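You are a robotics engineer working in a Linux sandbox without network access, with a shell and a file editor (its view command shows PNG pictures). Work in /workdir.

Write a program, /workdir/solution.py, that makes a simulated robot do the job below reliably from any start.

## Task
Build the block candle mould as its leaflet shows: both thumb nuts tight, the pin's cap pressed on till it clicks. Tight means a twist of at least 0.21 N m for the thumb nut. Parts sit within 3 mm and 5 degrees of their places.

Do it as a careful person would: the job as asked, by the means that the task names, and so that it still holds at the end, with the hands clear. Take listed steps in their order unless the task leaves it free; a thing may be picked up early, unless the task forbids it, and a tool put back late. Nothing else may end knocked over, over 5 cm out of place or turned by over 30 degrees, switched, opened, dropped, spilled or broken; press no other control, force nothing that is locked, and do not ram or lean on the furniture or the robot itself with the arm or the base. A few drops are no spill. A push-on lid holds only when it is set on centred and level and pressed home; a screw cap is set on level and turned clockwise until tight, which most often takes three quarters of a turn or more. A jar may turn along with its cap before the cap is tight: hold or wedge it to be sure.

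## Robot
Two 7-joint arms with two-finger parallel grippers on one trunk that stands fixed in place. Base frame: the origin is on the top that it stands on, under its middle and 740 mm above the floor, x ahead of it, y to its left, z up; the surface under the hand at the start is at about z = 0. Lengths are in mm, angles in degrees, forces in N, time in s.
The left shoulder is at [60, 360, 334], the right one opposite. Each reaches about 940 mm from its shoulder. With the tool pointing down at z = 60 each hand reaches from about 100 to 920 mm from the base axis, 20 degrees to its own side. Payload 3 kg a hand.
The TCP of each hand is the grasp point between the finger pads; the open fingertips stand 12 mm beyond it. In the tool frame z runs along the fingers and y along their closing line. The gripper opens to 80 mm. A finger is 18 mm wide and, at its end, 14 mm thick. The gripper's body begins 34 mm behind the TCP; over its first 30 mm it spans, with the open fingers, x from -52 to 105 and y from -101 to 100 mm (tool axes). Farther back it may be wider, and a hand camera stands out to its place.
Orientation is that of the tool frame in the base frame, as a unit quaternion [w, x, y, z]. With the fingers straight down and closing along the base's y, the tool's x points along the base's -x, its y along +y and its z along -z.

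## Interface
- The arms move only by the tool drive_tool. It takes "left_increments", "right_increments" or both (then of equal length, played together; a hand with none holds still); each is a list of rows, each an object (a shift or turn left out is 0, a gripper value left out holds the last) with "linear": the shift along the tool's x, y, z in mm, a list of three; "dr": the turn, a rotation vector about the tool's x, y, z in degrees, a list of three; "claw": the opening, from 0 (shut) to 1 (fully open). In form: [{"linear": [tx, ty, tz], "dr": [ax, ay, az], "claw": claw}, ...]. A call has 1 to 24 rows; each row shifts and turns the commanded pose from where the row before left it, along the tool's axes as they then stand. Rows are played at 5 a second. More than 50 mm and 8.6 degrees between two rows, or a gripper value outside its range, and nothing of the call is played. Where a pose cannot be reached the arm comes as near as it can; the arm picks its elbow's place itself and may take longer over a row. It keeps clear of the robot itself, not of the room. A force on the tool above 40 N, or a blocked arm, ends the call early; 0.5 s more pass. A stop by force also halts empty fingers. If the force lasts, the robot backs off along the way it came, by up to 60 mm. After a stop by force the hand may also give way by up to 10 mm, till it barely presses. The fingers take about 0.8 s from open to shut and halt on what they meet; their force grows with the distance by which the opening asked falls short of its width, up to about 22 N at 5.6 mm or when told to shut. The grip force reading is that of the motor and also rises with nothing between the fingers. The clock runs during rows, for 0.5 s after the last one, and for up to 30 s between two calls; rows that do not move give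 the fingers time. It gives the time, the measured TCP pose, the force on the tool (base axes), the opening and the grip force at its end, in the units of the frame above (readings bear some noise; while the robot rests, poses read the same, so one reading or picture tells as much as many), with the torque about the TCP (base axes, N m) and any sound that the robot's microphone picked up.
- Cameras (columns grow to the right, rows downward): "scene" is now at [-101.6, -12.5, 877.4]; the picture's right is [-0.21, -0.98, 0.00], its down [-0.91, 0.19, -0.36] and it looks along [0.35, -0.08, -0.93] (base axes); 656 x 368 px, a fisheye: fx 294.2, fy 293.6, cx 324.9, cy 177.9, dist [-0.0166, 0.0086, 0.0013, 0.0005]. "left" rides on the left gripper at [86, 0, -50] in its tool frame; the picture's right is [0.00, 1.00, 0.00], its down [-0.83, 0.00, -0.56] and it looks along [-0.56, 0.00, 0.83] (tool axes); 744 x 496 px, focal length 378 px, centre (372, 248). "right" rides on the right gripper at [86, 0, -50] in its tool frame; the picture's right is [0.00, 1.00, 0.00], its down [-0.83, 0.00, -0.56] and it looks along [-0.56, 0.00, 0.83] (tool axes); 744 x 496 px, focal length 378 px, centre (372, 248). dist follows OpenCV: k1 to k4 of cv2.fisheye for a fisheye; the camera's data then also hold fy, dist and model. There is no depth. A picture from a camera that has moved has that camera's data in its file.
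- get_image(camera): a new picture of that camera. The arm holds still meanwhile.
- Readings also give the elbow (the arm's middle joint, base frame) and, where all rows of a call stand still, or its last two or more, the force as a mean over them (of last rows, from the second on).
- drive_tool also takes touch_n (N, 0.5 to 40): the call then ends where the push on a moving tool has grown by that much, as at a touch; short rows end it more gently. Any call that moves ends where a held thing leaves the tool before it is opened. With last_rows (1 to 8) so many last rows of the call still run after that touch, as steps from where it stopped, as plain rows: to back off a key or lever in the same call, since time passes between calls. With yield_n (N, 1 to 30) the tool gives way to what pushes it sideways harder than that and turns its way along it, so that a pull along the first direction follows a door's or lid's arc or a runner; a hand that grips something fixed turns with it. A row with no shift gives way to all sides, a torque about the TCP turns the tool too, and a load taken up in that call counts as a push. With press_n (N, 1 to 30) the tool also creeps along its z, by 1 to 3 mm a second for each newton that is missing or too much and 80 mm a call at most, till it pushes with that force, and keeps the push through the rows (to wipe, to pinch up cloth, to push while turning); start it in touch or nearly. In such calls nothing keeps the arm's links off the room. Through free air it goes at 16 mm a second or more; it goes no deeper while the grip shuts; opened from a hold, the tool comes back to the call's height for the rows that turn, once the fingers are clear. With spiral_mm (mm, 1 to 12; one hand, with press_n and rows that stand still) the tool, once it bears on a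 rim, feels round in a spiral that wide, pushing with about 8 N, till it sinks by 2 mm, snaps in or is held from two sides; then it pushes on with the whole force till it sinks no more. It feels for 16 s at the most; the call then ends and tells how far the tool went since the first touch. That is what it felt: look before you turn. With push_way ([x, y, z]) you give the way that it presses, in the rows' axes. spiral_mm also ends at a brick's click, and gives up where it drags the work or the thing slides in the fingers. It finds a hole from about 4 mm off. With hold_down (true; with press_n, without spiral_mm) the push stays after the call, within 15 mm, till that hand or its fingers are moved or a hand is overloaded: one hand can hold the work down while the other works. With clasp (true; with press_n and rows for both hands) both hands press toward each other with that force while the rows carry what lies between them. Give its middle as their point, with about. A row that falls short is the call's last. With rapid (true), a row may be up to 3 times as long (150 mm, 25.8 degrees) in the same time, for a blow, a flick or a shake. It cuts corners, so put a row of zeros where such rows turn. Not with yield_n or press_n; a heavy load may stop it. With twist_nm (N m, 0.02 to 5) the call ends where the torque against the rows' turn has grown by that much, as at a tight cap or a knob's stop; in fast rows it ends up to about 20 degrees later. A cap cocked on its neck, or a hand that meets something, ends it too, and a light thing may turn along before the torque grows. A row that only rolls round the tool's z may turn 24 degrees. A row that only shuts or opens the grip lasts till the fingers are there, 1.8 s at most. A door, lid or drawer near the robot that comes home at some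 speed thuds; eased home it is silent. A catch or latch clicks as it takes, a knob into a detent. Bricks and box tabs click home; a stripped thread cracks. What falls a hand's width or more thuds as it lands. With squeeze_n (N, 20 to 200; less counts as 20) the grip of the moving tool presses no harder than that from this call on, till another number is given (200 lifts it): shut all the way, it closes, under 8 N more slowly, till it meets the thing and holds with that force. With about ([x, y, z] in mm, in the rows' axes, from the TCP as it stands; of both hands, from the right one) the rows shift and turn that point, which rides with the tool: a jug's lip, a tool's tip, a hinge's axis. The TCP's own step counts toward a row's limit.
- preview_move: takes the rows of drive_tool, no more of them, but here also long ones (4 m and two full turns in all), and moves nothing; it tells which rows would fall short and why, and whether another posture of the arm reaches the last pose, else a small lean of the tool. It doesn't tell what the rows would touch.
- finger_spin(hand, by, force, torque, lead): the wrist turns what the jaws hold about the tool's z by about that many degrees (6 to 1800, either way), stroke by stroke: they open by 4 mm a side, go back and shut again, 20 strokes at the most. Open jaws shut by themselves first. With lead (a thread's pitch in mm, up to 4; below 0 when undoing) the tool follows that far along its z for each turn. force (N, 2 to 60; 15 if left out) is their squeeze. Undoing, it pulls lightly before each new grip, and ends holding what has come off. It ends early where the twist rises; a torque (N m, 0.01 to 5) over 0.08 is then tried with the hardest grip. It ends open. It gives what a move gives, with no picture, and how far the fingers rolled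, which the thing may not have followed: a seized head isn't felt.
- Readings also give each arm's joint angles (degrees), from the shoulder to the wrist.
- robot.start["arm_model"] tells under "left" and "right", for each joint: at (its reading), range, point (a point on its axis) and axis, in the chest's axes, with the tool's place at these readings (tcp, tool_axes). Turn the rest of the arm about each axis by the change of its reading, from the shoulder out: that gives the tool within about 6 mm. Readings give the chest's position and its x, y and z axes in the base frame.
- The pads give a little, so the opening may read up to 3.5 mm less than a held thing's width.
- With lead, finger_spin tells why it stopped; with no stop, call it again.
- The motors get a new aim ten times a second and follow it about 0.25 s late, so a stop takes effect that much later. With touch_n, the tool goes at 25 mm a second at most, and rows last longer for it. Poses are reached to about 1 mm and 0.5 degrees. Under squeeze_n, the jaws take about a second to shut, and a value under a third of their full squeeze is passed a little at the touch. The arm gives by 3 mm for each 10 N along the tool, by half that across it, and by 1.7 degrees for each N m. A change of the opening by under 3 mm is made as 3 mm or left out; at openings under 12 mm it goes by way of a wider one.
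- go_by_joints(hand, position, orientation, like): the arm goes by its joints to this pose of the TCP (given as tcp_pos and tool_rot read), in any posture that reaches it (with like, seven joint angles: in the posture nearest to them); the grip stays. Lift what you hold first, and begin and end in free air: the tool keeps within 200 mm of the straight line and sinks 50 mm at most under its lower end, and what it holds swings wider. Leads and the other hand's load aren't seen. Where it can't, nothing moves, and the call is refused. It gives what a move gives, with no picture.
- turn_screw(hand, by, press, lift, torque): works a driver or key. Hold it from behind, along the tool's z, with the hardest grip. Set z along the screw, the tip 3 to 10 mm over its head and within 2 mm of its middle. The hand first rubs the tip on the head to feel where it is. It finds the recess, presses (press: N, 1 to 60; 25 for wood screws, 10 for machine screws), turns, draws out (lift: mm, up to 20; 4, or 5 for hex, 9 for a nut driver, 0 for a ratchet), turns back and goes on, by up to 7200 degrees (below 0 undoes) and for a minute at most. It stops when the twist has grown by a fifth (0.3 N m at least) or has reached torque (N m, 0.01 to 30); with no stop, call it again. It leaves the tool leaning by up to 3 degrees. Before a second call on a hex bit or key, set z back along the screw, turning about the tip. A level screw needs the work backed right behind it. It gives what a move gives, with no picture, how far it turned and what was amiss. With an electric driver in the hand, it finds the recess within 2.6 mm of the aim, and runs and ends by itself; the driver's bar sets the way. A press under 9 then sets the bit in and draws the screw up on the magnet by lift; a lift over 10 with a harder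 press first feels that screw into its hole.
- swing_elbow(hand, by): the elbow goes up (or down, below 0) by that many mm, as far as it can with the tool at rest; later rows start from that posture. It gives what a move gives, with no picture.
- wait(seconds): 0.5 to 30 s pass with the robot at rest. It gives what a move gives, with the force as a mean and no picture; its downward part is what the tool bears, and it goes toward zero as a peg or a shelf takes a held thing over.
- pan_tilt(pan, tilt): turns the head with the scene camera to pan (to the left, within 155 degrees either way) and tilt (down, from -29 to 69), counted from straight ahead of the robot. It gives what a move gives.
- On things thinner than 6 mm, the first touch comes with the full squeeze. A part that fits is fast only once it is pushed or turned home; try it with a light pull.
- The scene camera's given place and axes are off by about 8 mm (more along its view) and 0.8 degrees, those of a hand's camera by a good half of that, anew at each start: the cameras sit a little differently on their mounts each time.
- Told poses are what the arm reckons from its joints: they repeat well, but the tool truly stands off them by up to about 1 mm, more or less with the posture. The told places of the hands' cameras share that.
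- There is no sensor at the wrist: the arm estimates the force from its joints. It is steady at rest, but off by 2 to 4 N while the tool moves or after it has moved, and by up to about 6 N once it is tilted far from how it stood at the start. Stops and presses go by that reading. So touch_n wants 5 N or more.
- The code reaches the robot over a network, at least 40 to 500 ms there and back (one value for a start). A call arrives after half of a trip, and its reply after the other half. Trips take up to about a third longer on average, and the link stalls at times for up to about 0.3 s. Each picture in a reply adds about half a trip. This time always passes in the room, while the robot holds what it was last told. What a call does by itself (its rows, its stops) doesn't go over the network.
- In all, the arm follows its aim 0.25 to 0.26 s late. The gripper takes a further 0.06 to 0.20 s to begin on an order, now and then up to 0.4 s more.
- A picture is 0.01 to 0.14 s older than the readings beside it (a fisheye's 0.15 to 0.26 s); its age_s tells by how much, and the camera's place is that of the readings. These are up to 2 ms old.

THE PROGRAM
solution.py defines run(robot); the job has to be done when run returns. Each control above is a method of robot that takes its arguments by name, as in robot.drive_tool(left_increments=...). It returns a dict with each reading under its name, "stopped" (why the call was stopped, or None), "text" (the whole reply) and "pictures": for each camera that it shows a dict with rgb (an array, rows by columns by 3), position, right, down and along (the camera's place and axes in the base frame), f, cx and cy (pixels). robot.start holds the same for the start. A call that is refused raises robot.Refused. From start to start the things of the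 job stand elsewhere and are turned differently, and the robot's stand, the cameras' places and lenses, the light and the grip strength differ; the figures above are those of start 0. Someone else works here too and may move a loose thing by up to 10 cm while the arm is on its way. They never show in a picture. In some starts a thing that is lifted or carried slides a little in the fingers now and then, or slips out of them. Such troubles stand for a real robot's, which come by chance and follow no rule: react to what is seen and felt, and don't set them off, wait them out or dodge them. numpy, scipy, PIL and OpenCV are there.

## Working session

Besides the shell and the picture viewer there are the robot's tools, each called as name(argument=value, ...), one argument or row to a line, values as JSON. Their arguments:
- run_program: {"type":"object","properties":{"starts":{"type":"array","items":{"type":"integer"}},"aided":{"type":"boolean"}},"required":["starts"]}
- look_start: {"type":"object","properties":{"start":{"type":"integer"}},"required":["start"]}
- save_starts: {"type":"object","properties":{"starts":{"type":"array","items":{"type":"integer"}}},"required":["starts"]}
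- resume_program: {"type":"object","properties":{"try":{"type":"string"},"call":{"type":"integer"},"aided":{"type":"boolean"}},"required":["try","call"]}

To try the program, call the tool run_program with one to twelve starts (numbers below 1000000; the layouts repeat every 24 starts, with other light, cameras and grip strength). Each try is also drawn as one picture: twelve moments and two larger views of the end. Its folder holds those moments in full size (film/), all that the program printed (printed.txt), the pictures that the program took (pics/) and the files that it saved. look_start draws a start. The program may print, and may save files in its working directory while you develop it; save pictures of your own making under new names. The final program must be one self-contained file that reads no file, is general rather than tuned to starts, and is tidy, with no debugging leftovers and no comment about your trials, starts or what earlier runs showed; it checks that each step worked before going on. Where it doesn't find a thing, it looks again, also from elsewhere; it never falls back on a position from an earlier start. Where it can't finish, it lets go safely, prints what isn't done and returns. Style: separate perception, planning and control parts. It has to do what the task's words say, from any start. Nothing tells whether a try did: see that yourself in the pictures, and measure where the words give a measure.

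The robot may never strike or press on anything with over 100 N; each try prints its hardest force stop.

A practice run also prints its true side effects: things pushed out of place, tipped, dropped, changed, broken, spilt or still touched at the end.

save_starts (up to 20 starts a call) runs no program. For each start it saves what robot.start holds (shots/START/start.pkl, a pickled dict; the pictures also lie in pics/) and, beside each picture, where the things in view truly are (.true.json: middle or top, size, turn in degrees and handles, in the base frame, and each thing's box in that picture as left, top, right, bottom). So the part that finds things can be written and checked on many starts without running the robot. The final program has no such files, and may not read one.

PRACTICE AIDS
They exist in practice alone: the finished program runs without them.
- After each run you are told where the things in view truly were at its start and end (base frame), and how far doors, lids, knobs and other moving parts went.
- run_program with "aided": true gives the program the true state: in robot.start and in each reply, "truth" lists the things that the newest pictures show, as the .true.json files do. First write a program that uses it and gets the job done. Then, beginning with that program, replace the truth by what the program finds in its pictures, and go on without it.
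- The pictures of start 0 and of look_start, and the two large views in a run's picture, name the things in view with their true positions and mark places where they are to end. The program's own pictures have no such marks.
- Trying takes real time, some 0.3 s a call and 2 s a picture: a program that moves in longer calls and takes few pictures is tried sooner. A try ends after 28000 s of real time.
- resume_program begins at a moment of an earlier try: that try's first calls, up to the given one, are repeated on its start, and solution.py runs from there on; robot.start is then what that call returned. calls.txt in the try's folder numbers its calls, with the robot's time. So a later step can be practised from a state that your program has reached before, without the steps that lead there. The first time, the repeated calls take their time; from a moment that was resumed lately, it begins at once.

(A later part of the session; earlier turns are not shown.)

```bash
cd /workdir; cat src/50_planner*
```

```text
class Clutter:
    """Points on the skins of the things that an arm has to keep clear of."""

    def __init__(self, things, *others):
        self.points = np.concatenate([[(0, 0, -999)], *others,
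                                      *(carry(thing.pose, thing.kind.shape.skin) for thing in things)])
        self.tree = cKDTree(self.points[::3])

    def distance(self, points):
        return np.minimum(self.tree.query(points, distance_upper_bound=150)[0], 150)

    def near(self, pose, reach):
        """The points within a level reach of a pose."""
        return self.points[np.linalg.norm(self.points[:, :2] - pose[:2, 3], axis=1) < reach]


class Scene:
    """What the program knows of the things on the table. A part in a hand is not among them."""

    def __init__(self):
        self.things, self.table = [], None
        self.strangers = np.zeros((0, 3))  # points on things that are no part of the job

    def all_of(self, kind):
        return [thing for thing in self.things if thing.kind is kind]

    @property
    def placed(self):
        """The things whose places are known."""
        return [thing for thing in self.things if not thing.astray and not (thing.on and thing.on.astray)]

    def blockers(self, *without):
        return [(thing.pose, thing.kind.shape.solids) for thing in self.placed if thing not in without]

    def clutter(self, without=None, filled=()):
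        """The clutter without one thing, as it will be once some more seats are filled."""
        coming = [Thing(seat.kind, seat.pose) for seat in filled]
        return Clutter([thing for thing in self.things if thing is not without] + coming, self.strangers)

    def vacant(self, kind, seats=None):
        """Those of some seats, or else of the rack's slots, that are for a kind and have none like it in them."""
        seats = rack_slots(*self.all_of(RACK)) if seats is None else seats
        return [seat for seat in seats if seat.kind is kind and not self.is_taken(kind, seat.pose)]

    def is_taken(self, kind, pose):
        """Whether a known thing of a kind's shape is about where one at some pose would be."""
        middle = Thing(kind, pose).middle
        return any(np.linalg.norm((thing.middle - middle) * [1, 1, 0.6]) < 14
                   for thing in self.placed if thing.kind.shape is kind.shape)


@dataclass(eq=False)
class Route:
    """A way between a gate high over the table and a pose for work, from which it rises straight up."""
    side: str
    gate: np.ndarray
    above: np.ndarray
    lifted: np.ndarray
    work: np.ndarray
    stroke: list  # the poses that the hand has to go through from the pose for work
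    posture: np.ndarray  # at the gate
    cost: float


@dataclass(eq=False)
class Move:
    """How one arm takes a part to a seat."""
    thing: Thing
    hold: Hold
    fetch: Route
    seat: Seat
    twin: np.ndarray
    drop: float
    bring: Route
    cost: float


GATE_HEIGHT = 330.0
ROOM = box((-400, 680), (-1000, 540), (-400, 1400))  # the arms stay within this
PARKED = {'left': np.array([0, -54, 0, 132, 0, 102, 0.0]), 'right': np.array([-18, -42, -28, 126, -20, 95, -12.0])}
ARM_COSTS = {'right': 0.0, 'left': 2.0}
STROKE = 60.0  # how far a nut is turned in one grip
# How a route may bow on its way up: a climb with a step and a tilt toward a heading, which is 0 away from the
# shoulder, and then the height of its gate.
BOWS = [(40, *bow, GATE_HEIGHT) for bow in ((0, 0, 0), (45, 0, 0), (0, 15, 0), (90, 0, 0), (-45, 0, 0),
                                            (40, 15, 70), (40, 15, -70), (-90, 0, 0), (0, -15, 0))]
BOWS += [(130, 100, 0, 0, GATE_HEIGHT), (170, 116, -36, -11, 190), (125, 160, -35, 0, 190)]
WIDE_BOWS = [(climb, step, tilt, heading, height) for height, heading, (climb, step), tilt in itertools.product(
    (GATE_HEIGHT, 190), sorted(range(-150, 181, 30), key=abs), ((25, 70), (130, 60), (40, 130), (110, 130)), (0, -25))]


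def gap_to_solids(points, pose, solids):
    """The least distance from some points to each of some boxes at a pose, up to 10 mm."""
    local = pose[:3, :3].T @ points.T - (pose[:3, 3] @ pose[:3, :3])[:, None]
    low, high = solids[:, 0].min(axis=0) - 10, solids[:, 1].max(axis=0) + 10
    near = ((local > low[:, None]) & (local < high[:, None])).all(axis=0)
    return box_distance(local.T[near], solids).min(axis=0, initial=10) if near.any() else np.full(len(solids), 10.0)


def hand_is_clear(points, poses, opening):
    solids = hand_solids(opening)
    needed = np.where(np.arange(len(solids)) < 6, 0.8, 4.0)
    for pose in poses:
        lowest = pose[2, 3] + (solids * pose[2, :3]).min(axis=1).sum(axis=1)
        if (lowest < needed).any() or (
                gap_to_solids(points[points[:, 2] > lowest.min() - 5], pose, solids) < needed).any():
            return False
    return True


def opening_for(hold, taking):
    return min(80.0, max(hold.width + (16 if taking else 8), 13))


def holds_as_it_lies(thing, clutter):
    """More holds for a part that has fallen: from above, with the fingertips as low as its ground allows."""
    kind, near = thing.kind, clutter.near(thing.pose, 400)
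    found = [Hold(shift(z=kind.height) @ turn(x=180) @ hold.pose, hold.width, hold.cost, True)
             for hold in kind.holds if hold.rough and tilt_of(thing.pose) > 170]
    seeds = [hold for hold in kind.holds if hold.pose[2, 2] < -0.999]
    for flip, seed, share, pitch in itertools.product(kind.flips, seeds, (0.55, 0.75, 1), (0, 20, -12, -24, 35, 46)):
        height = share * kind.height if share < 1 else min(seed.pose[2, 3], kind.height - 3)
        pose = thing.pose @ flip @ shift(z=height - seed.pose[2, 3]) @ seed.pose
        across = pose[:3, 1].copy()
        down = unit(across[2] * across - UP)
        pose[:3, :3] = np.c_[np.cross(across, down), across, down]
        for sink in (15, 8, 4, 2.5, 1.2, 0.4) if abs(across[2]) < 0.72 else ():
            work = pose @ shift(z=min(sink - tip_depth(pitch), 0)) @ turn(y=pitch)
            if hand_is_clear(near, [work], opening_for(seed, True)):
                cost = seed.cost + 6 * abs(across[2]) + 2 * share - 1
                found += [Hold(inverse(thing.pose) @ work, seed.width, cost + 5 * rough, rough)
                          for rough in (False, True)]
                break
    return found


def on_table(kind, pose):
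    """A part's pose, moved till the part rests on the table with its middle over the origin."""
    return shift(*-carry(pose, [0, 0, kind.height / 2])[:2], -carry(pose, kind.shape.skin)[:, 2].min()) @ pose


def tipped(kind, hold, tilt):
    """How a hand can set a part on the table so near to a tilt that it falls that way: one pose, or none."""
    leeway, drop = (14, 0.5) if tilt else (32, 5)
    poses = [FINGERS_DOWN @ turn(y=pitch) @ inverse(hold.pose) for pitch in range(-40, 71, 2)]
    for pose in sorted(poses, key=lambda pose: abs(tilt_of(pose) - tilt)):
        if abs(tilt_of(pose) - tilt) > leeway:
            break
        for low in (shift(z=height) @ on_table(kind, pose) for height in (0, drop)):
            if hand_is_clear(np.zeros((0, 3)), [low @ hold.pose], opening_for(hold, False)):
                return [low]
    return []


def stroke_poses(axis, start, angle=STROKE):
    """The poses of a tool that turns a nut clockwise about an upright axis."""
    pivot = shift(*axis[:3, 3])
    return [pivot @ turn(z=-turned) @ inverse(pivot) @ start
            for turned in np.linspace(0, angle, int(abs(angle) / 7.6) + 2)]


class Planner:
    """Chooses the arm, the hold and the arm's postures for each move of a part."""

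    def __init__(self, scene, models):
        self.scene, self.models = scene, models
        self.refused = []  # the routes that the robot said it can't follow
        self.other_arm = {side: models[other].balls(PARKED[other]) for side, other in itertools.permutations(models)}

    def gaps(self, side, postures, clutter):
        """For each posture, the arm's gaps to its own body, to the other arm and to the room's things."""
        model = self.models[side]
        balls = model.balls(postures)
        room, links = -box_distance(balls, [ROOM])[..., 0], (model.LINK_OF >= 3) & (model.LINK_OF <= 6)
        room[:, links] = np.min([room[:, links], balls[:, links, 2] - 12, clutter.distance(balls[:, links])], axis=0)
        return np.c_[model.own_gap(balls), model.gap_to_arm(balls, self.other_arm[side]),
                     (room - model.RADII)[:, model.LINK_OF >= 3].min(axis=1)]

    def strain(self, side, postures, clutter):
        """How awkward each posture is; infinite where the arm is at a limit or too near anything."""
        model, strain = self.models[side], np.full(len(postures), np.inf)
        usable = np.nan_to_num(model.slack(postures).min(axis=1)) >= 1.5
        if usable.any():
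            postures = postures[usable]
            agility = np.linalg.svd(model.jacobians(postures)[1], compute_uv=False)[:, -1]
            gaps = self.gaps(side, postures, clutter) - [0, 3, 0]
            margins = np.c_[model.slack(postures) / 15, (agility - 15) / 50, (gaps + 2) / [42, 45, 27]]
            costs = 4 * (np.clip(1 - margins, 0, 1) ** 2).sum(axis=1) + np.clip(6 - gaps, 0, 8).sum(axis=1) / 2
            costs += np.abs(postures[:, [2, 4]]).sum(axis=1) / 300
            strain[usable] = np.where(margins.min(axis=1) > 0, costs, np.inf)
        return strain

    def stances(self, side, pose, clutter):
        """The usable postures for a pose, easiest first, and their strains."""
        postures = self.models[side].postures(pose)
        strain = self.strain(side, postures, clutter)
        order = np.argsort(strain)[:np.isfinite(strain).sum()]
        return postures[order], strain[order]

    def trace(self, side, starts, poses, clutter):
        """Follows poses from several postures. Gives the last postures and the cost of each way."""
        model = self.models[side]
        chain = model.follow(starts, poses)
        worst = self.strain(side, chain.reshape(-1, 7), clutter).reshape(-1, len(starts)).max(axis=0)
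        cramped = np.nan_to_num(model.slack(chain)).min(axis=(0, 2)) < 8
        return chain[-1], np.maximum(0.3 * worst, worst - 3) + 2.5 * cramped

    def sweep_is_clear(self, side, start, end, clutter, load):
        """Whether the arm and its load stay in free air while the joints turn evenly."""
        model = self.models[side]
        postures = np.linspace(start, end, int(np.abs(end - start).max() / 4) + 2)
        hand, tools = model.LINK_OF == 7, model.frames(postures)[-1]
        gaps = [*self.gaps(side, postures, clutter).T,
                (clutter.distance(model.balls(postures)[:, hand]) - model.RADII[hand]).min(axis=1),
                tools[:, 2, 3] - GATE_HEIGHT + 60]
        if load is not None:
            gaps.append(clutter.distance([carry(tool, load) for tool in tools]).min(axis=1))
        return all(gap.min() >= min(12, gap[0], gap[-1]) - 1 for gap in gaps)

    def way(self, side, start, end, load=None):
        """Postures that lead from one posture in free air to another. The load is a held part's points."""
        clutter = self.scene.clutter()
        if self.sweep_is_clear(side, start, end, clutter, load):
            return [end]
        chance = np.random.default_rng(0)
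        for spread in (20, 35, 55):
            vias = start + chance.uniform(0.2, 0.8, (1500, 1)) * (end - start) + chance.normal(0, spread, (1500, 7))
            tools = self.models[side].frames(vias)[-1]
            vias = vias[(tools[:, 2, 3] > GATE_HEIGHT) & (tools[:, 2, 2] < -0.4)]
            vias = vias[self.strain(side, vias, clutter) < 5]
            vias = sorted(vias, key=lambda via: np.linalg.norm(via - start) + np.linalg.norm(via - end))[:30]
            firsts = [via for via in vias if self.sweep_is_clear(side, start, via, clutter, load)]
            lasts = [via for via in vias if self.sweep_is_clear(side, via, end, clutter, load)]
            for first, last in sorted(itertools.product(firsts, lasts), key=lambda pair: pair[0] is not pair[1]):
                if self.sweep_is_clear(side, first, last, clutter, load):
                    return [first, end] if first is last else [first, last, end]
        return None

    def route(self, side, kind, hold, work, rise, opening, clutter, limit=np.inf, stroke=()):
        """The easiest route by which a hand gets to a part and away again, with it or without, or None."""
        model, near = self.models[side], clutter.near(work, 300)
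        if not hand_is_clear(near, [work, *stroke], opening):
            return None
        starts, strain = self.stances(side, work, clutter)
        lifted = between(work, shift(z=rise) @ work, 12)
        if not len(starts) or strain[0] > limit or not hand_is_clear(near, lifted, opening):
            return None
        some = np.unique((np.linspace(0, 1, 26) ** 1.5 * (len(starts) - 1)).astype(int))
        strain = strain[some] + (2 * self.trace(side, starts[some], stroke, clutter)[1] if stroke else 0)
        starts = model.follow(starts[some], lifted[::-2][::-1])[-1]
        usable = np.isfinite(strain + self.strain(side, starts, clutter))
        starts, strain, best = starts[usable], strain[usable], None
        with_part = np.r_[near, carry(work @ inverse(hold.pose), kind.shape.skin)]
        outward = bearing(model.shoulder, work[:3, 3])

        def load_gap(pose):
            return gap_to_solids(near, pose @ inverse(hold.pose), kind.shape.solids).min()

        least_gap = min(3, load_gap(lifted[-1]) - 1)
        for climb, step, tilt, heading, height in BOWS + WIDE_BOWS * hold.rough if usable.any() else ():
            pivot = upright(*lifted[-1][:3, 3], outward + heading)
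            above = pivot @ shift(step, 0, climb) @ turn(y=tilt) @ inverse(pivot) @ lifted[-1]
            gate = shift(z=max(height - above[2, 3], 1)) @ above
            way = between(lifted[-1], above, 15) + between(above, gate, 30)
            if hand_is_clear(with_part, way, opening) and all(load_gap(pose) > least_gap for pose in way):
                ends, costs = self.trace(side, starts, way, clutter)
                costs += strain + abs(step) / 150 + abs(tilt) / 25 + 2 * (height < GATE_HEIGHT)
                costs += self.doubt(side, work, ends)
                if costs.min() < (np.inf if best is None else best.cost):
                    best = Route(side, gate, above, lifted[-1], work, stroke, ends[costs.argmin()], costs.min())
                if costs.min() < strain.min() + 1:
                    break
        return best

    def doubt(self, side, work, postures):
        """What it costs more to try a route like some that were refused."""
        costs = np.zeros(len(postures))
        for route in self.refused:
            if route.side == side and apart(route.work, work) < 20 and tilt_of(inverse(route.work) @ work) < 10:
                same = (np.abs(postures - route.posture).max(axis=1) < 20) & is_near(route.work, work, 3, 3)
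                costs += np.where(same, np.inf, 1.2)
        return costs

    def direct(self, thing, seats, grip=None, filled=(), routes=None):
        """The easiest move of a part to one of the seats in one hold, or None.

        With a grip, the part is in that hand already. The move is made once some more seats are filled.
        Routes that were planned before in the same scene can be handed in.
        """
        clutter, kind, best = self.scene.clutter(thing, filled), thing.kind, None
        routes = {} if routes is None else routes

        def route(side, hold, work, rise, opening, limit):
            key = side, rise, opening, *work.round(2).ravel()
            if key not in routes:
                routes[key] = self.route(side, kind, hold, work, rise, opening, clutter, limit)
            return routes[key]

        options = [(grip.side, grip.hold)] if grip else itertools.product(
            ARM_COSTS, kind.holds + (holds_as_it_lies(thing, clutter) if thing.fallen else []))
        for side, hold in sorted(options, key=lambda option: ARM_COSTS[option[0]] + option[1].cost):
            spent = ARM_COSTS[side] + hold.cost
            limit = np.inf if best is None else best.cost - spent - 0.8
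            if limit < 0:
                break
            ends, fetch = list(self.ends(seats, hold, clutter)), None
            if ends and not grip:
                rise = 6 if hold.rough else 25
                fetch = route(side, hold, thing.pose @ hold.pose, rise, opening_for(hold, True), 2 * limit)
                if fetch is None:
                    continue
                spent += 0.5 * fetch.cost
            for seat, twin, drop, work in ends:
                bring = route(side, hold, work, seat.depth - drop + 16, opening_for(hold, False), limit)
                cost = np.inf if bring is None else spent + bring.cost + drop / 25
                cost += 0 if seat.tilt is None else abs(tilt_of(twin) - seat.tilt) / 5
                if cost < (np.inf if best is None else best.cost):
                    best = Move(thing, hold, fetch, seat, twin, drop, bring, cost)
        return best

    @staticmethod
    def ends(seats, hold, clutter):
        """The ways in which the hand has room to set a part on a seat: with the least drop for each twin."""
        twins = None
        for seat in seats:
            near = clutter.near(seat.pose, 300)
            if twins is None:
                twins = seat.kind.twins if seat.tilt is None else tipped(seat.kind, hold, seat.tilt)
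            for twin in () if hold.rough and seat.on else twins:
                for drop in seat.drops:
                    work = shift(z=drop) @ seat.pose @ twin @ hold.pose
                    if hand_is_clear(near, [work], opening_for(hold, False)):
                        yield seat, twin, drop, work
                        break

    def free_spots(self, thing, filled=()):
        """Where a part can be set down: in the rack, or on bare table where the arms have most room."""
        slots = self.scene.vacant(thing.kind)
        return slots + (self.bare_spots(thing, filled) if thing.fallen or not slots else [])

    def bare_spots(self, thing, filled=()):
        """Seats on the table, where a long part that has fallen lies, and any other part stands."""
        kind, clutter, lies = thing.kind, self.scene.clutter(thing, filled), thing.fallen and thing.kind in RACKED
        rest = on_table(kind, turn(x=lies * (94 if kind is PIN else 90)))
        radius = np.linalg.norm(carry(rest, kind.shape.corners)[:, :2], axis=1).max()
        spots = lattice(20, 180, 500, 0) + [320, -200, 0]
        spots = spots[(self.scene.table.room(spots) > radius + 8) & (clutter.distance(spots) > radius + 15)]
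        reach = np.linalg.norm(spots[:, :2] - self.models['right'].shoulder[:2], axis=1)
        merit = (clutter.distance(spots + [0, 0, 90]) + np.minimum(clutter.distance(spots), 70)
                 - np.maximum(np.abs(reach - 440) - 130, 0))
        chosen = []
        for spot in spots[np.argsort(-merit)]:
            if len(chosen) < 8 and all(np.linalg.norm(spot - other) > 60 for other in chosen):
                chosen.append(spot)
        yaws = np.arange(0, 360 / len(kind.flips) if lies else kind.period or 1, 45)
        return [Seat(kind, upright(*spot, yaw) @ rest, 0) for spot in chosen for yaw in yaws]

    def relay(self, thing, seats, grip=None, filled=()):
        """A move that sets a part down where a direct move can take it to one of the seats, or None."""
        best, found, routes = None, dict(vars(thing)), {}
        for spot in self.free_spots(thing, filled):
            thing.put(spot.pose)
            second = self.direct(thing, seats, None, filled)
            vars(thing).update(found)
            first = second and self.direct(thing, [spot], grip, (), routes)
            if first:
                first.cost += second.cost + 3
                if best is None or first.cost < best.cost:
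                    best = first
                if second.cost < 6:
                    break
        return best

    def tip_over(self, thing, grip=None):
        """A move that turns a fallen part from its head onto its side, or from there upright, or None."""
        spots = {tuple(spot.pose[:3, 3]) for spot in self.bare_spots(thing)}
        seats = [Seat(thing.kind, upright(*spot, yaw), 0, tilt=90 * (tilt_of(thing.pose) > 120))
                 for spot in spots for yaw in range(0, 360, 45)]
        return self.direct(thing, seats, grip)

    def move(self, things, seats, grip=None):
        """The next move toward having one of some parts on one of some seats, or None."""
        moves = [self.direct(thing, seats, grip) for thing in things]
        if not any(move and move.cost < 12 for move in moves):
            moves += [self.tip_over(thing, grip) if thing.overturned else self.relay(thing, seats, grip)
                      for thing in things]
        return min(filter(None, moves), key=lambda move: move.cost, default=None)

    def access(self, part, place, choices, motion=lambda work: ()):
        """The easiest of some holds for work on a part that stays on its ground and the route to it, or None.

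        The motion gives the poses that the hand has to go through from its pose for work.
        """
        clutter, best, least = self.scene.clutter(part), None, np.inf
        for side, hold in itertools.product(ARM_COSTS, choices):
            spent, work = ARM_COSTS[side] + hold.cost, place @ hold.pose
            if not hold.rough and spent < least:
                route = self.route(side, part.kind, hold, work, 30, opening_for(hold, False), clutter,
                                   least - spent, motion(work))
                if route and spent + route.cost < least:
                    best, least = (hold, route), spent + route.cost
        return best

    def elbow_room(self, base):
        """Places a little farther out for a base that stands too near a shoulder, best first."""
        columns = np.array([ArmModel.MAST[0, :2], *(model.shoulder[:2] for model in self.models.values())])
        clutter, skin, found = self.scene.clutter(base), carry(base.pose, BASE.shape.skin), []

        def distances(step):
            return np.linalg.norm(base.pose[:2, 3] + step[:2] - columns, axis=1)

        now = distances(np.zeros(2))[1:].min()
        for step in lattice(7, 42, 42, 0) if now < 280 else ():
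            gap = clutter.distance(skin[::3] + np.outer(np.linspace(0.25, 1, 4), step)[:, None]).min(axis=1)
            gain = min(distances(step)[1:].min(), 330) - now
            if gain > 15 and gap[-1] > 12 and gap.min() > 8 and np.linalg.norm(step) < 45:
                merit = gain + min(distances(step)[0], 280) + min(gap[-1], 40) / 3 - np.linalg.norm(step) / 4
                found.append((merit, step))
        return [base.pose[:3, 3] * [1, 1, 0] + step for _, step in sorted(found, key=lambda pair: -pair[0])][:24:3]
```

```bash
cd /workdir; cat src/60_control*; cat src/70_lookout*
```

```text
# ================================================================================================
# Control
# ================================================================================================

class Link:
    """The connection to the robot. It keeps the latest readings and counts the clicks that were heard."""

    def __init__(self, robot):
        self.robot, self.readings, self.clicks = robot, robot.start, 0

    def call(self, name, **arguments):
        try:
            reply = getattr(self.robot, name)(**arguments)
        except self.robot.Refused as refusal:
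            raise Refusal(f'{name} was refused: {refusal}') from None
        if 'clock' in reply:
            self.readings = reply
        sounds = ' '.join(line for line in reply['text'].splitlines() if line.startswith('heard'))
        self.clicks += 'snap' in sounds or 'click' in sounds
        return reply


def camera_pose(picture):
    pose = shift(*picture['position'])
    pose[:3, :3] = Rotation.from_matrix(np.c_[picture['right'], picture['down'], picture['along']]).as_matrix()
    return pose


def tool_pose(readings, side):
    pose = shift(*readings[f'{side}_tcp_pos'])
    pose[:3, :3] = Rotation.from_quat(np.roll(readings[f'{side}_tool_rot'], -1)).as_matrix()
    return pose


def rows_through(poses):
    """The rows that take the tool from the first pose through the others."""
    steps = [as_step(inverse(start) @ end) for start, end in zip(poses, poses[1:])]
    return [{'linear': step[:3].tolist(), 'dr': step[3:].tolist()} for step in steps]


def claw(opening):
    return {'claw': float(np.clip(opening / 80, 0, 1))}


class Arm:
    """One arm with its gripper and its camera."""

    def __init__(self, link, side, model, told_mount):
        self.link, self.side, self.model = link, side, model
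        self.told_mount, self.mount, self.calibrated = told_mount, told_mount, False
        self.grip = None

    def reading(self, name):
        return np.array(self.link.readings[f'{self.side}_{name}'], float)

    @property
    def tool(self):
        return tool_pose(self.link.readings, self.side)

    @property
    def opening(self):
        return float(self.reading('gripper_width'))

    def look(self):
        """A new picture. The tool's turn is taken from the camera's axes, which are told more finely."""
        if self.has_lost_part:
            raise Trouble(f'the fingers of the {self.side} hand have closed to {self.opening:.0f} mm')
        picture = self.link.call('get_image', camera=self.side)['pictures'][self.side]
        tool = camera_pose(picture) @ inverse(self.told_mount)
        tool[:3, 3] = self.reading('tcp_pos')
        view = View(picture, tool, self.mount, self.opening)
        return view if self.grip is None else self.grip.watch(view)

    @property
    def has_lost_part(self):
        return self.grip is not None and abs(self.opening - self.grip.opening) > min(3, self.grip.opening / 2)

    @property
    def load(self):
        """Points on the part in the hand, in the tool's frame, or None."""
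        return self.grip and carry(self.grip.pose, self.grip.thing.kind.shape.skin[::5])

    def play(self, rows, **options):
        return self.link.call('drive_tool', **{f'{self.side}_increments': rows}, **options)

    def drive(self, poses, **options):
        """Moves the tool through poses, one to a row. Gives why it was stopped, or None."""
        rows = rows_through([self.tool, *poses])
        for first in range(0, len(rows), 24):
            stopped = self.play(rows[first:first + 24], **options)['stopped']
            if stopped:
                return stopped
        return None

    def can_reach(self, poses):
        rows = rows_through([self.tool, *poses])
        return 'fall short' not in self.link.call('preview_move', **{f'{self.side}_increments': rows})['text']

    def glide(self, goal, pace=12.0, **options):
        """Moves the tool in a straight line through free air and lets it come to rest."""
        for _ in range(2):
            stopped = self.drive([*between(self.tool, goal, pace, 5), goal], **options)
            arrived = is_near(self.tool, goal, 2, 1.5)
            if stopped and not (arrived and 'touch_n' in options):
                raise (Bump if 'force' in stopped else Trouble)(f'the {self.side} hand was stopped: {stopped}')
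            if arrived:
                return
        if not is_near(self.tool, goal, 4, 2.5):
            raise Shortfall(f'the {self.side} hand fell short of its aim')

    def approach(self, pose, points, within=0.35):
        """Comes down onto a pose, anew till some points of the tool's frame are plumb over their aims.

        The joints stick on short steps, so each correction is made on a way up and down again.
        """
        for _ in range(6):
            miss = np.linalg.norm((carry(self.tool, points) - carry(pose, points))[:, :2], axis=1).max()
            if miss <= within:
                break
            aim = self.tool @ nudge((1 if miss > 1 else 0.7) * as_step(inverse(self.tool) @ pose))
            self.drive([shift(z=height) @ aim for height in (3, 6, 4, 2, 0)])

    def lower(self, depth, pace=2.0, **options):
        """Moves the aim straight down, or up for a depth below 0. Gives why it was stopped, or None."""
        return self.drive(between(self.tool, shift(z=-depth) @ self.tool, pace), **options)

    def sink(self, height, pace=2.0, **options):
        """Moves straight down to a height and eases off if it is held up. Gives how far above that it is."""
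        stopped = self.lower(self.tool[2, 3] - height, pace, **options)
        short = self.tool[2, 3] - height
        if short > 1.5 and not stopped:
            self.lower(1 - short)
        return short

    def feel(self, reach, force):
        """Presses down and feels round in a spiral for a hole."""
        self.play([{}] * 2, press_n=force, spiral_mm=reach, push_way=(-self.tool[2, :3]).tolist())

    def press(self, height, force):
        """Presses down in short steps, no lower than a height, till something clicks, and eases off."""
        clicks, idle, aim = self.link.clicks, self.reading('wrist_force')[2], self.tool[2, 3]
        while self.link.clicks == clicks and self.reading('wrist_force')[2] - idle < force and aim > height - 25:
            aim -= 1.2
            if self.lower(1.2):
                return
            if self.tool[2, 3] < height:
                break
        self.lower(min(aim - self.tool[2, 3], 0), 4)

    def haul(self, step):
        """Drags what the hand holds through a level step, so as not to bear down on it. Gives how far it went."""
        start, aim, grip, idle = self.tool, self.tool[:3, 3], self.opening, self.reading('wrist_force')[2]
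        for _ in range(16):
            left = (step - (self.tool - start)[:3, 3]) * [1, 1, 0]
            if left @ unit(step) < 3 or self.opening < grip - 3:
                break
            rise = min((self.reading('wrist_force')[2] - idle) / 5, start[2, 3] + 1 - self.tool[2, 3])
            move = 5 * unit(left) + UP * np.clip(rise, -1, 1.5)
            stopped = self.drive(between(self.tool, shift(*move) @ self.tool, 2))
            aim = self.tool[:3, 3] if stopped else aim + move
        self.drive([shift(*self.tool[:3, 3] - aim) @ self.tool])
        return (self.tool - start)[:3, 3] * [1, 1, 0]

    def swing(self, posture):
        pose = self.model.frames(posture)[-1][0]
        quaternion = np.roll(Rotation.from_matrix(pose[:3, :3]).as_quat(), 1)
        reply = self.link.call('go_by_joints', hand=self.side, position=pose[:3, 3].tolist(),
                               orientation=quaternion.tolist(), like=posture.tolist())
        if reply['stopped']:
            raise Trouble(f'the {self.side} arm was stopped: {reply["stopped"]}')

    def open(self, opening):
        self.play([claw(opening), {}])

    def shut(self):
        self.open(0)


class Wrench:
    """Turns a nut clockwise with the hardest grip, stroke by stroke, from the pose that the hand has."""

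    def __init__(self, arm, axis, opening):
        self.arm, self.axis, self.start, self.opening = arm, axis, arm.tool, opening

    def stroke(self, **options):
        """Grips, turns, lets go and turns back. Gives whether a twist ended the turn."""
        arm, poses = self.arm, stroke_poses(self.axis, self.start)
        poses = [shift(z=-down) @ pose for down, pose in zip(np.linspace(0, 0.7, len(poses)), poses)]
        if not is_near(arm.tool, self.start, 1.8, 2):
            arm.glide(self.start)
        stopped = arm.play([claw(0), *rows_through(poses)], **options)['stopped']
        width, push = arm.opening, np.linalg.norm(arm.reading('wrist_force'))
        log('  stroke', options, stopped, width, round(push), round(yaw_of(self.start @ inverse(arm.tool))))
        if stopped:
            poses = [*stroke_poses(self.axis, self.start, yaw_of(self.start @ inverse(arm.tool)))[:-1], arm.tool]
        arm.play([claw(self.opening), *rows_through(poses[::-1])])
        if push > 22 or abs(width - 26.5) > 3:
            raise Trouble(f'the grip on a nut was {width:.0f} mm wide and pushed with {push:.0f} N')
        return bool(stopped)

    def tighten(self, gap, twist):
        """Runs the nut down through a gap and draws it on till the fingers slip. Gives whether it took the twist."""
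        for _ in range(int((gap - 0.6) / LEAD * 360 / STROKE)):
            self.stroke()
        felt = []
        while len(felt) < 20 and sum(felt[-4:]) < 3:
            felt.append(self.stroke(twist_nm=twist))
        for _ in range(3):
            self.stroke()
        return sum(felt[-4:]) >= 3


class Pilot:
    """Takes the arms through free air and along routes. One arm works while the other is parked."""

    def __init__(self, arms, planner):
        self.arms, self.planner, self.working, self.route = arms, planner, arms['right'], None

    def begin(self):
        for arm in self.arms.values():
            arm.glide(shift(-60, 0, max(400 - arm.tool[2, 3], 0)) @ arm.tool, pace=30)
        self.arms['left'].swing(PARKED['left'])

    def park(self):
        self.travel(self.working, PARKED[self.working.side])

    def travel(self, arm, posture):
        if self.working is not arm:
            self.park()
            self.working = arm
        start = arm.reading('joint angles')
        way = self.planner.way(arm.side, start, posture, arm.load)
        if way is None:
            raise Refusal(f'there is no free way for the {arm.side} arm')
        for end in way:
            for stage in np.linspace(start, end, int(np.abs(end - start)[:6].max() / 70) + 2)[1:]:
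                self.swing(arm, start, stage)
                start = stage

    def swing(self, arm, start, end, splits=2):
        """A swing by the joints. One that the robot refuses is made in halves."""
        try:
            arm.swing(end)
        except Refusal:
            if not splits:
                raise
            self.swing(arm, start, (start + end) / 2, splits - 1)
            self.swing(arm, (start + end) / 2, end, splits - 1)

    def enter(self, route):
        """Goes to a route's gate and has the robot check the way down from there and up again."""
        arm, way = self.arms[route.side], [route.above, route.lifted, route.work, *route.stroke[::-4][::-1]]
        try:
            self.travel(arm, route.posture)
            arm.play([{}])
            if not arm.can_reach([*way, *way[-2::-1], route.gate]):
                raise Refusal(f'the {arm.side} arm would fall short on its way down')
        except Refusal:
            self.planner.refused.append(route)
            raise
        self.route = route

    def leave(self, until='gate'):
        """Goes straight up and then back along the route that was entered, if any."""
        arm, route = self.working, self.route
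        if route is not None:
            stages = [(shift(z=route.lifted[2, 3] - arm.tool[2, 3]) @ arm.tool, 6), (route.above, 12)]
            for goal, pace in stages + [(route.gate, 20)] * (until == 'gate'):
                if goal is route.gate or arm.tool[2, 3] < goal[2, 3] - 3:
                    with contextlib.suppress(Shortfall):
                        arm.glide(goal, pace)
            if until == 'gate':
                self.route = None


# Points on the table for pictures from above, each with the yaw of the hand; the later rounds look from elsewhere.
OVERVIEWS = (((350, -430, 0), (350, -60, 0)), ((270, -560, -40), (260, -150, 30)), ((300, -330, 25), (380, -620, 0)))
# Yaws and pitches of the hand for pictures from near by.
SIDES = ((0, 34), (70, 12), (-70, 12), (0, 55), (0, 8), (140, 30), (70, 34), (-70, 34), (-120, 30))
LOOSE = ((BASE, 1), (RACK, 1), (FRAME, 1), (BAR, 1), (PAD, 1), (NUT, 2), (CAP, 1))
UNCALIBRATED = (7, 7, 5, 1, 1, 2)  # how far off a camera may show a thing before its place on the hand is known


def slacks(thing):
    """How far off its place a thing may seem to stand if it was left alone, and how far if it was nudged."""
    yaw = np.degrees(0.3 / thing.kind.girth) if thing.kind.period else 0.01
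    if thing.fallen:
        return np.array([0.8, 0.8, 0.8, 0.7, 0.7, yaw]), np.array([2, 2, 2, 2, 2, 3 * yaw])
    if thing.on is None:
        return np.array([1, 1, 0.8, 0.05, 0.05, yaw]), np.array([4, 4, 1.2, 0.1, 0.1, 10 * yaw])
    lean = 1.5 if thing.kind is PIN else 0.4
    return np.array([0.6, 0.6, 0.4, lean, lean, yaw]), np.array([1.5, 1.5, 2.5, 3, 3, 3 * yaw])


class Lookout:
    """Takes pictures and keeps the scene up to date."""

    def __init__(self, scene, planner, pilot):
        self.scene, self.planner, self.pilot = scene, planner, pilot

    def look_at(self, arm, target, distance, yaw, pitch):
        """A picture of a point from so far away, or None where the arm can't go there."""
        pose = shift(*target) @ turn(z=yaw) @ FINGERS_DOWN @ turn(y=pitch)
        pose = pose @ shift(*-carry(arm.told_mount, [0, 0, distance]))
        clutter = self.scene.clutter()
        postures, strain = self.planner.stances(arm.side, pose, clutter)
        if not len(postures) or strain[0] > 4 or (arm.grip and clutter.distance(carry(pose, arm.load)).min() < 25):
            return None
        try:
            self.pilot.travel(arm, postures[0])
        except Refusal:
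            return None
        arm.play([{}])
        return arm.look()

    def overview(self, places):
        views = [self.look_at(self.pilot.arms['right'], (x, y, 0), 600, yaw, 34) for x, y, yaw in places]
        return list(filter(None, views))

    def views_around(self, arm, target):
        """Pictures of a point from near by, from one side after another."""
        for yaw, pitch in SIDES:
            view = self.look_at(arm, target, 400, bearing(arm.model.shoulder, target) + yaw, pitch)
            if view:
                yield view

    def calibrate(self, arm, thing):
        """Finds where the arm's camera truly sits, from pictures of a large thing from many sides."""
        shape, blockers, views, poses = thing.kind.shape, self.scene.blockers(thing), [], []
        for view in self.views_around(arm, carry(thing.pose, [0, 0, 20])):
            seen = track([view], shape, thing.pose, UNCALIBRATED, blockers)
            if seen.support > 0.6:
                views.append(view)
                poses.append(seen.pose)
        mount, scatter = true_mount(views, poses) if len(views) > 3 else (None, np.inf)
        log('calibrated', arm.side, len(views), round(scatter, 2), as_step(inverse(arm.told_mount) @ mount).round(2) if mount is not None else '')
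        if scatter > 1:
            raise Trouble(f'the {arm.side} camera has too few pictures that agree on the {thing.kind.name}')
        arm.mount, arm.calibrated = mount, True
        for view in views:
            view.mount = arm.mount
        pose = track(views, shape, thing.pose, UNCALIBRATED, blockers).pose
        log('  at', as_step(pose).round(2))
        thing.put(levelled(pose, 0))

    def survey(self):
        """Calibrates the right camera and finds all the things of the job."""
        arm, views = self.pilot.arms['right'], []
        for places in OVERVIEWS:
            views += self.overview(places)
            if not arm.calibrated:
                seen = best_of(seen for view in views for seen in Table([view]).find(BASE, ()))
                if seen.support < 0.6:
                    continue
                self.scene.things = [Thing(BASE, seen.pose)]
                try:
                    self.calibrate(arm, self.scene.things[0])
                except Trouble as trouble:
                    print(f'Trouble: {trouble}.')
                    self.scene.things, views = [], []
                    continue
                for view in views:
                    view.mount = arm.mount
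            self.scene.table = Table(views)
            for kind, count in LOOSE:
                for _ in range(count - len(self.scene.all_of(kind))):
                    self.discover(kind)
            if not self.missing():
                self.note_surroundings()
                return
        raise Impasse(f'no picture shows the {" or the ".join(self.missing())}')

    def missing(self):
        return [kind.name for kind, count in LOOSE if len(self.scene.all_of(kind)) < count]

    def search(self, kind):
        """The pose of a thing that lies on the table clear of the known things, or None."""
        known, berth = Clutter(self.scene.placed), min(kind.shape.corners[:, :2].max() + 8, 25)
        seen = best_of(seen for seen in self.scene.table.find(kind, self.scene.blockers())
                       if known.distance(seen.pose[:3, 3] + 10 * UP) > berth)
        log('search', kind.name, as_step(seen.pose).round(1), round(seen.support, 2))
        return levelled(seen.pose, kind.rest[2, 3]) if seen.support > 0.45 else None

    def discover(self, kind):
        pose = self.search(kind)
        if pose is not None:
            thing, views = Thing(kind, pose), self.scene.table.views
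            self.scene.things.append(thing)
            for slot in rack_slots(thing) if kind is RACK else ():
                rivals = [other for other in rack_slots(thing) if np.allclose(other.place, slot.place)]
                if slot.kind is max(rivals, key=lambda other: paint_merit(views, other.kind, other.pose)[0]).kind:
                    self.scene.things.append(Thing(slot.kind, slot.place, thing))

    def note_surroundings(self):
        """Adds what the arms must keep clear of: the frame's rest, the leaflets and any other things."""
        scene, table = self.scene, self.scene.table
        frame, bar = scene.all_of(FRAME)[0].pose, scene.all_of(BAR)[0].pose
        side = np.sign(carry(inverse(frame), bar[:3, 3])[1])
        scene.things.append(Thing(REST, upright(*carry(frame, [0, 26 * side, 0])[:2], 0, yaw_of(frame))))
        back = table.covered[table.covered[:, 0] > 430]
        back = back[table.room(back - [18, 0, 0]) > 0]
        for seen in table.find(LEAFLET, scene.blockers(), back, (-102, -78)):
            others = scene.all_of(LEAFLET)
            if len(others) < 2 and all(apart(seen.pose, other.pose) > 400 for other in others):
                scene.things.append(Thing(LEAFLET, seen.pose))
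                log('leaflet', seen.pose[:3, 3].round(), round(yaw_of(seen.pose)), round(seen.support, 2))
        scene.strangers = table.strangers(scene.clutter())

    def follow(self, views, thing):
        """Corrects a thing's pose by some pictures. Gives whether they show it, or None if it is out of sight."""
        seen, moved = find_again(views, thing.kind.shape, thing.anchor, *slacks(thing), self.scene.blockers(thing))
        if seen.points < 20:
            return None
        if seen.support < (0.4 if thing.on or thing.fallen else 0.55):
            return False
        if moved:
            log('  MOVED', thing.kind.name, as_step(inverse(thing.anchor) @ seen.pose))
            sunk = shift(z=thing.anchor[2, 3] - seen.pose[2, 3]) @ seen.pose
            thing.put(sunk if thing.on or thing.fallen else levelled(sunk, sunk[2, 3]), thing.on)
        thing.drift = inverse(thing.anchor) @ seen.pose
        return True

    def confirm(self, views, *things):
        """Follows some things, each after what it stands on. The latest picture has to show them, too."""
        for thing in dict.fromkeys(other for thing in things for other in (thing.on, thing) if other):
            if self.follow(views, thing) is False or (len(views) > 1 and not self.shows(views[-1], thing)):
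                thing.astray = True
                raise Trouble(f'the {thing.kind.name} is not seen where it should be')

    def shows(self, view, thing):
        blockers = self.scene.blockers(thing)
        seen = fit([view], thing.kind.shape, thing.pose, thing.pose, slacks(thing)[0], blockers, (2, 1.5))
        return seen.points < 20 or seen.support > 0.35

    def gauge(self, views, part, place, most):
        """How high a part stands over a place on its stud, from nothing up to the most."""
        seen = track(views, part.kind.shape, shift(z=most / 2) @ place, np.array([0.4, 0.4, most / 3, 0.1, 0.1, 0.01]),
                     self.scene.blockers(part))
        if seen.support < 0.4:
            part.astray = True
            raise Trouble(f'the {part.kind.name} is not seen on its stud')
        part.put(seen.pose, part.on)
        log('  gauge', round(seen.pose[2, 3] - place[2, 3], 2))
        return seen.pose[2, 3] - place[2, 3]

    def look_round(self, seats):
        """Looks at the whole table again, and from near by for each thing that is astray."""
        scene, views = self.scene, self.overview(OVERVIEWS[0])
        if views:
            scene.table = Table(views)
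            for thing in scene.things:
                if thing.on is None and thing.kind not in (LEAFLET, REST) and not thing.astray:
                    thing.astray = self.follow(views, thing) is False
        for thing in scene.things:
            if thing.astray:
                self.hunt(thing, seats)

    def likely_places(self, thing):
        """A thing's last place, a place where the pictures from above show its like, and places all round."""
        yield thing.middle[:2]
        pose = None if thing.kind in RACKED else self.search(thing.kind)
        if pose is not None:
            yield pose[:2, 3]
        yield from thing.middle[:2] + ring(250, 6)

    def hunt(self, thing, seats):
        """Looks for a thing from near by, at one place after another, till it is sure. Checks on its neighbours."""
        best, best_views = best_of([]), []
        for place in self.likely_places(thing):
            middle = np.r_[np.clip(place, [130, -680], [480, 280]), 0]
            views = list(itertools.islice(self.views_around(self.pilot.arms['right'], middle), 4))
            if len(views) > 1:
                for large in self.scene.placed:
                    if large.kind in (BASE, RACK) and apart(large.pose, shift(*middle)) < 200:
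                        self.follow(views, large)
                seen = self.seek(views, thing, middle, seats)
                if seen.support > best.support:
                    best, best_views = seen, views
            if best.support > 0.62:
                break
        if not self.settle(thing, best):
            raise Impasse(f'no picture shows the {thing.kind.name} any more')
        for other in self.scene.placed:
            if other.on and apart(other.pose, thing.pose) < 150 and self.follow(best_views, other) is False:
                other.astray = True
                self.settle(other, self.seek(best_views, other, np.r_[other.middle[:2], 0], seats))
                other.astray = False

    def seek(self, views, thing, middle, seats):
        """The best sighting of a thing: at its last place, in a seat or slot, or lying anyhow near a point."""
        scene, kind, blockers = self.scene, thing.kind, self.scene.blockers()
        load = [(part.kind.shape, part.place) for part in scene.things if part.on is thing]
        shape = kind.shape.joined(load) if load else kind.shape
        homes = [thing] + [Thing(kind, shift(z=height) @ seat.place, seat.on)
                           for seat in scene.vacant(kind) + scene.vacant(kind, seats)
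                           if apart(seat.pose, shift(*middle)) < 180 for height in np.arange(0, seat.depth, 8)]

        def judged(seen, on=None):
            seen = credit(views, kind, seen, 0 if on else 0.3)
            return Sighting(seen.pose, (seen.support + 0.05 * bool(on)) * (not scene.is_taken(kind, seen.pose)),
                            seen.points, on)

        found = [judged(track(views, shape, home.anchor, slacks(home)[1], blockers), home.on) for home in homes]
        if all(seen.support < (0.75 if seen.on else 0.8) for seen in found):
            ground = Ground(middle, scene.blockers(*scene.all_of(LEAFLET)))
            for seen in ground.find(views, kind, shape, yaw_of(thing.pose), blockers):
                found.append(judged(seen))
                if found[-1].support > 0.8 and kind.steepest < 180:
                    break
        seen = fullest(kind, found)  # dev
        log('  SEEK', kind.name, as_step(seen.pose).round(1), round(seen.support, 2), seen.on and seen.on.kind.name, sorted(round(float(s.support), 2) for s in found)[-4:])
        return fullest(kind, found)

    @staticmethod
    def settle(thing, seen):
        """Takes a sighting for a thing's new place, if it is good enough. Gives whether it was."""
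        if seen.support < 0.48:
            return False
        pose = seen.pose
        if seen.on is None and tilt_of(pose) < (12 if thing.kind.steepest == 180 and pose[2, 3] < 2.5 else 3):
            pose = levelled(pose, pose[2, 3] * (pose[2, 3] > 2.5))
        print(f'The {thing.kind.name} is {apart(pose, thing.pose):.0f} mm from its last place',
              f'and tilted by {tilt_of(pose):.0f} degrees.')
        thing.put(pose, seen.on)
        thing.astray = False
        return True
```

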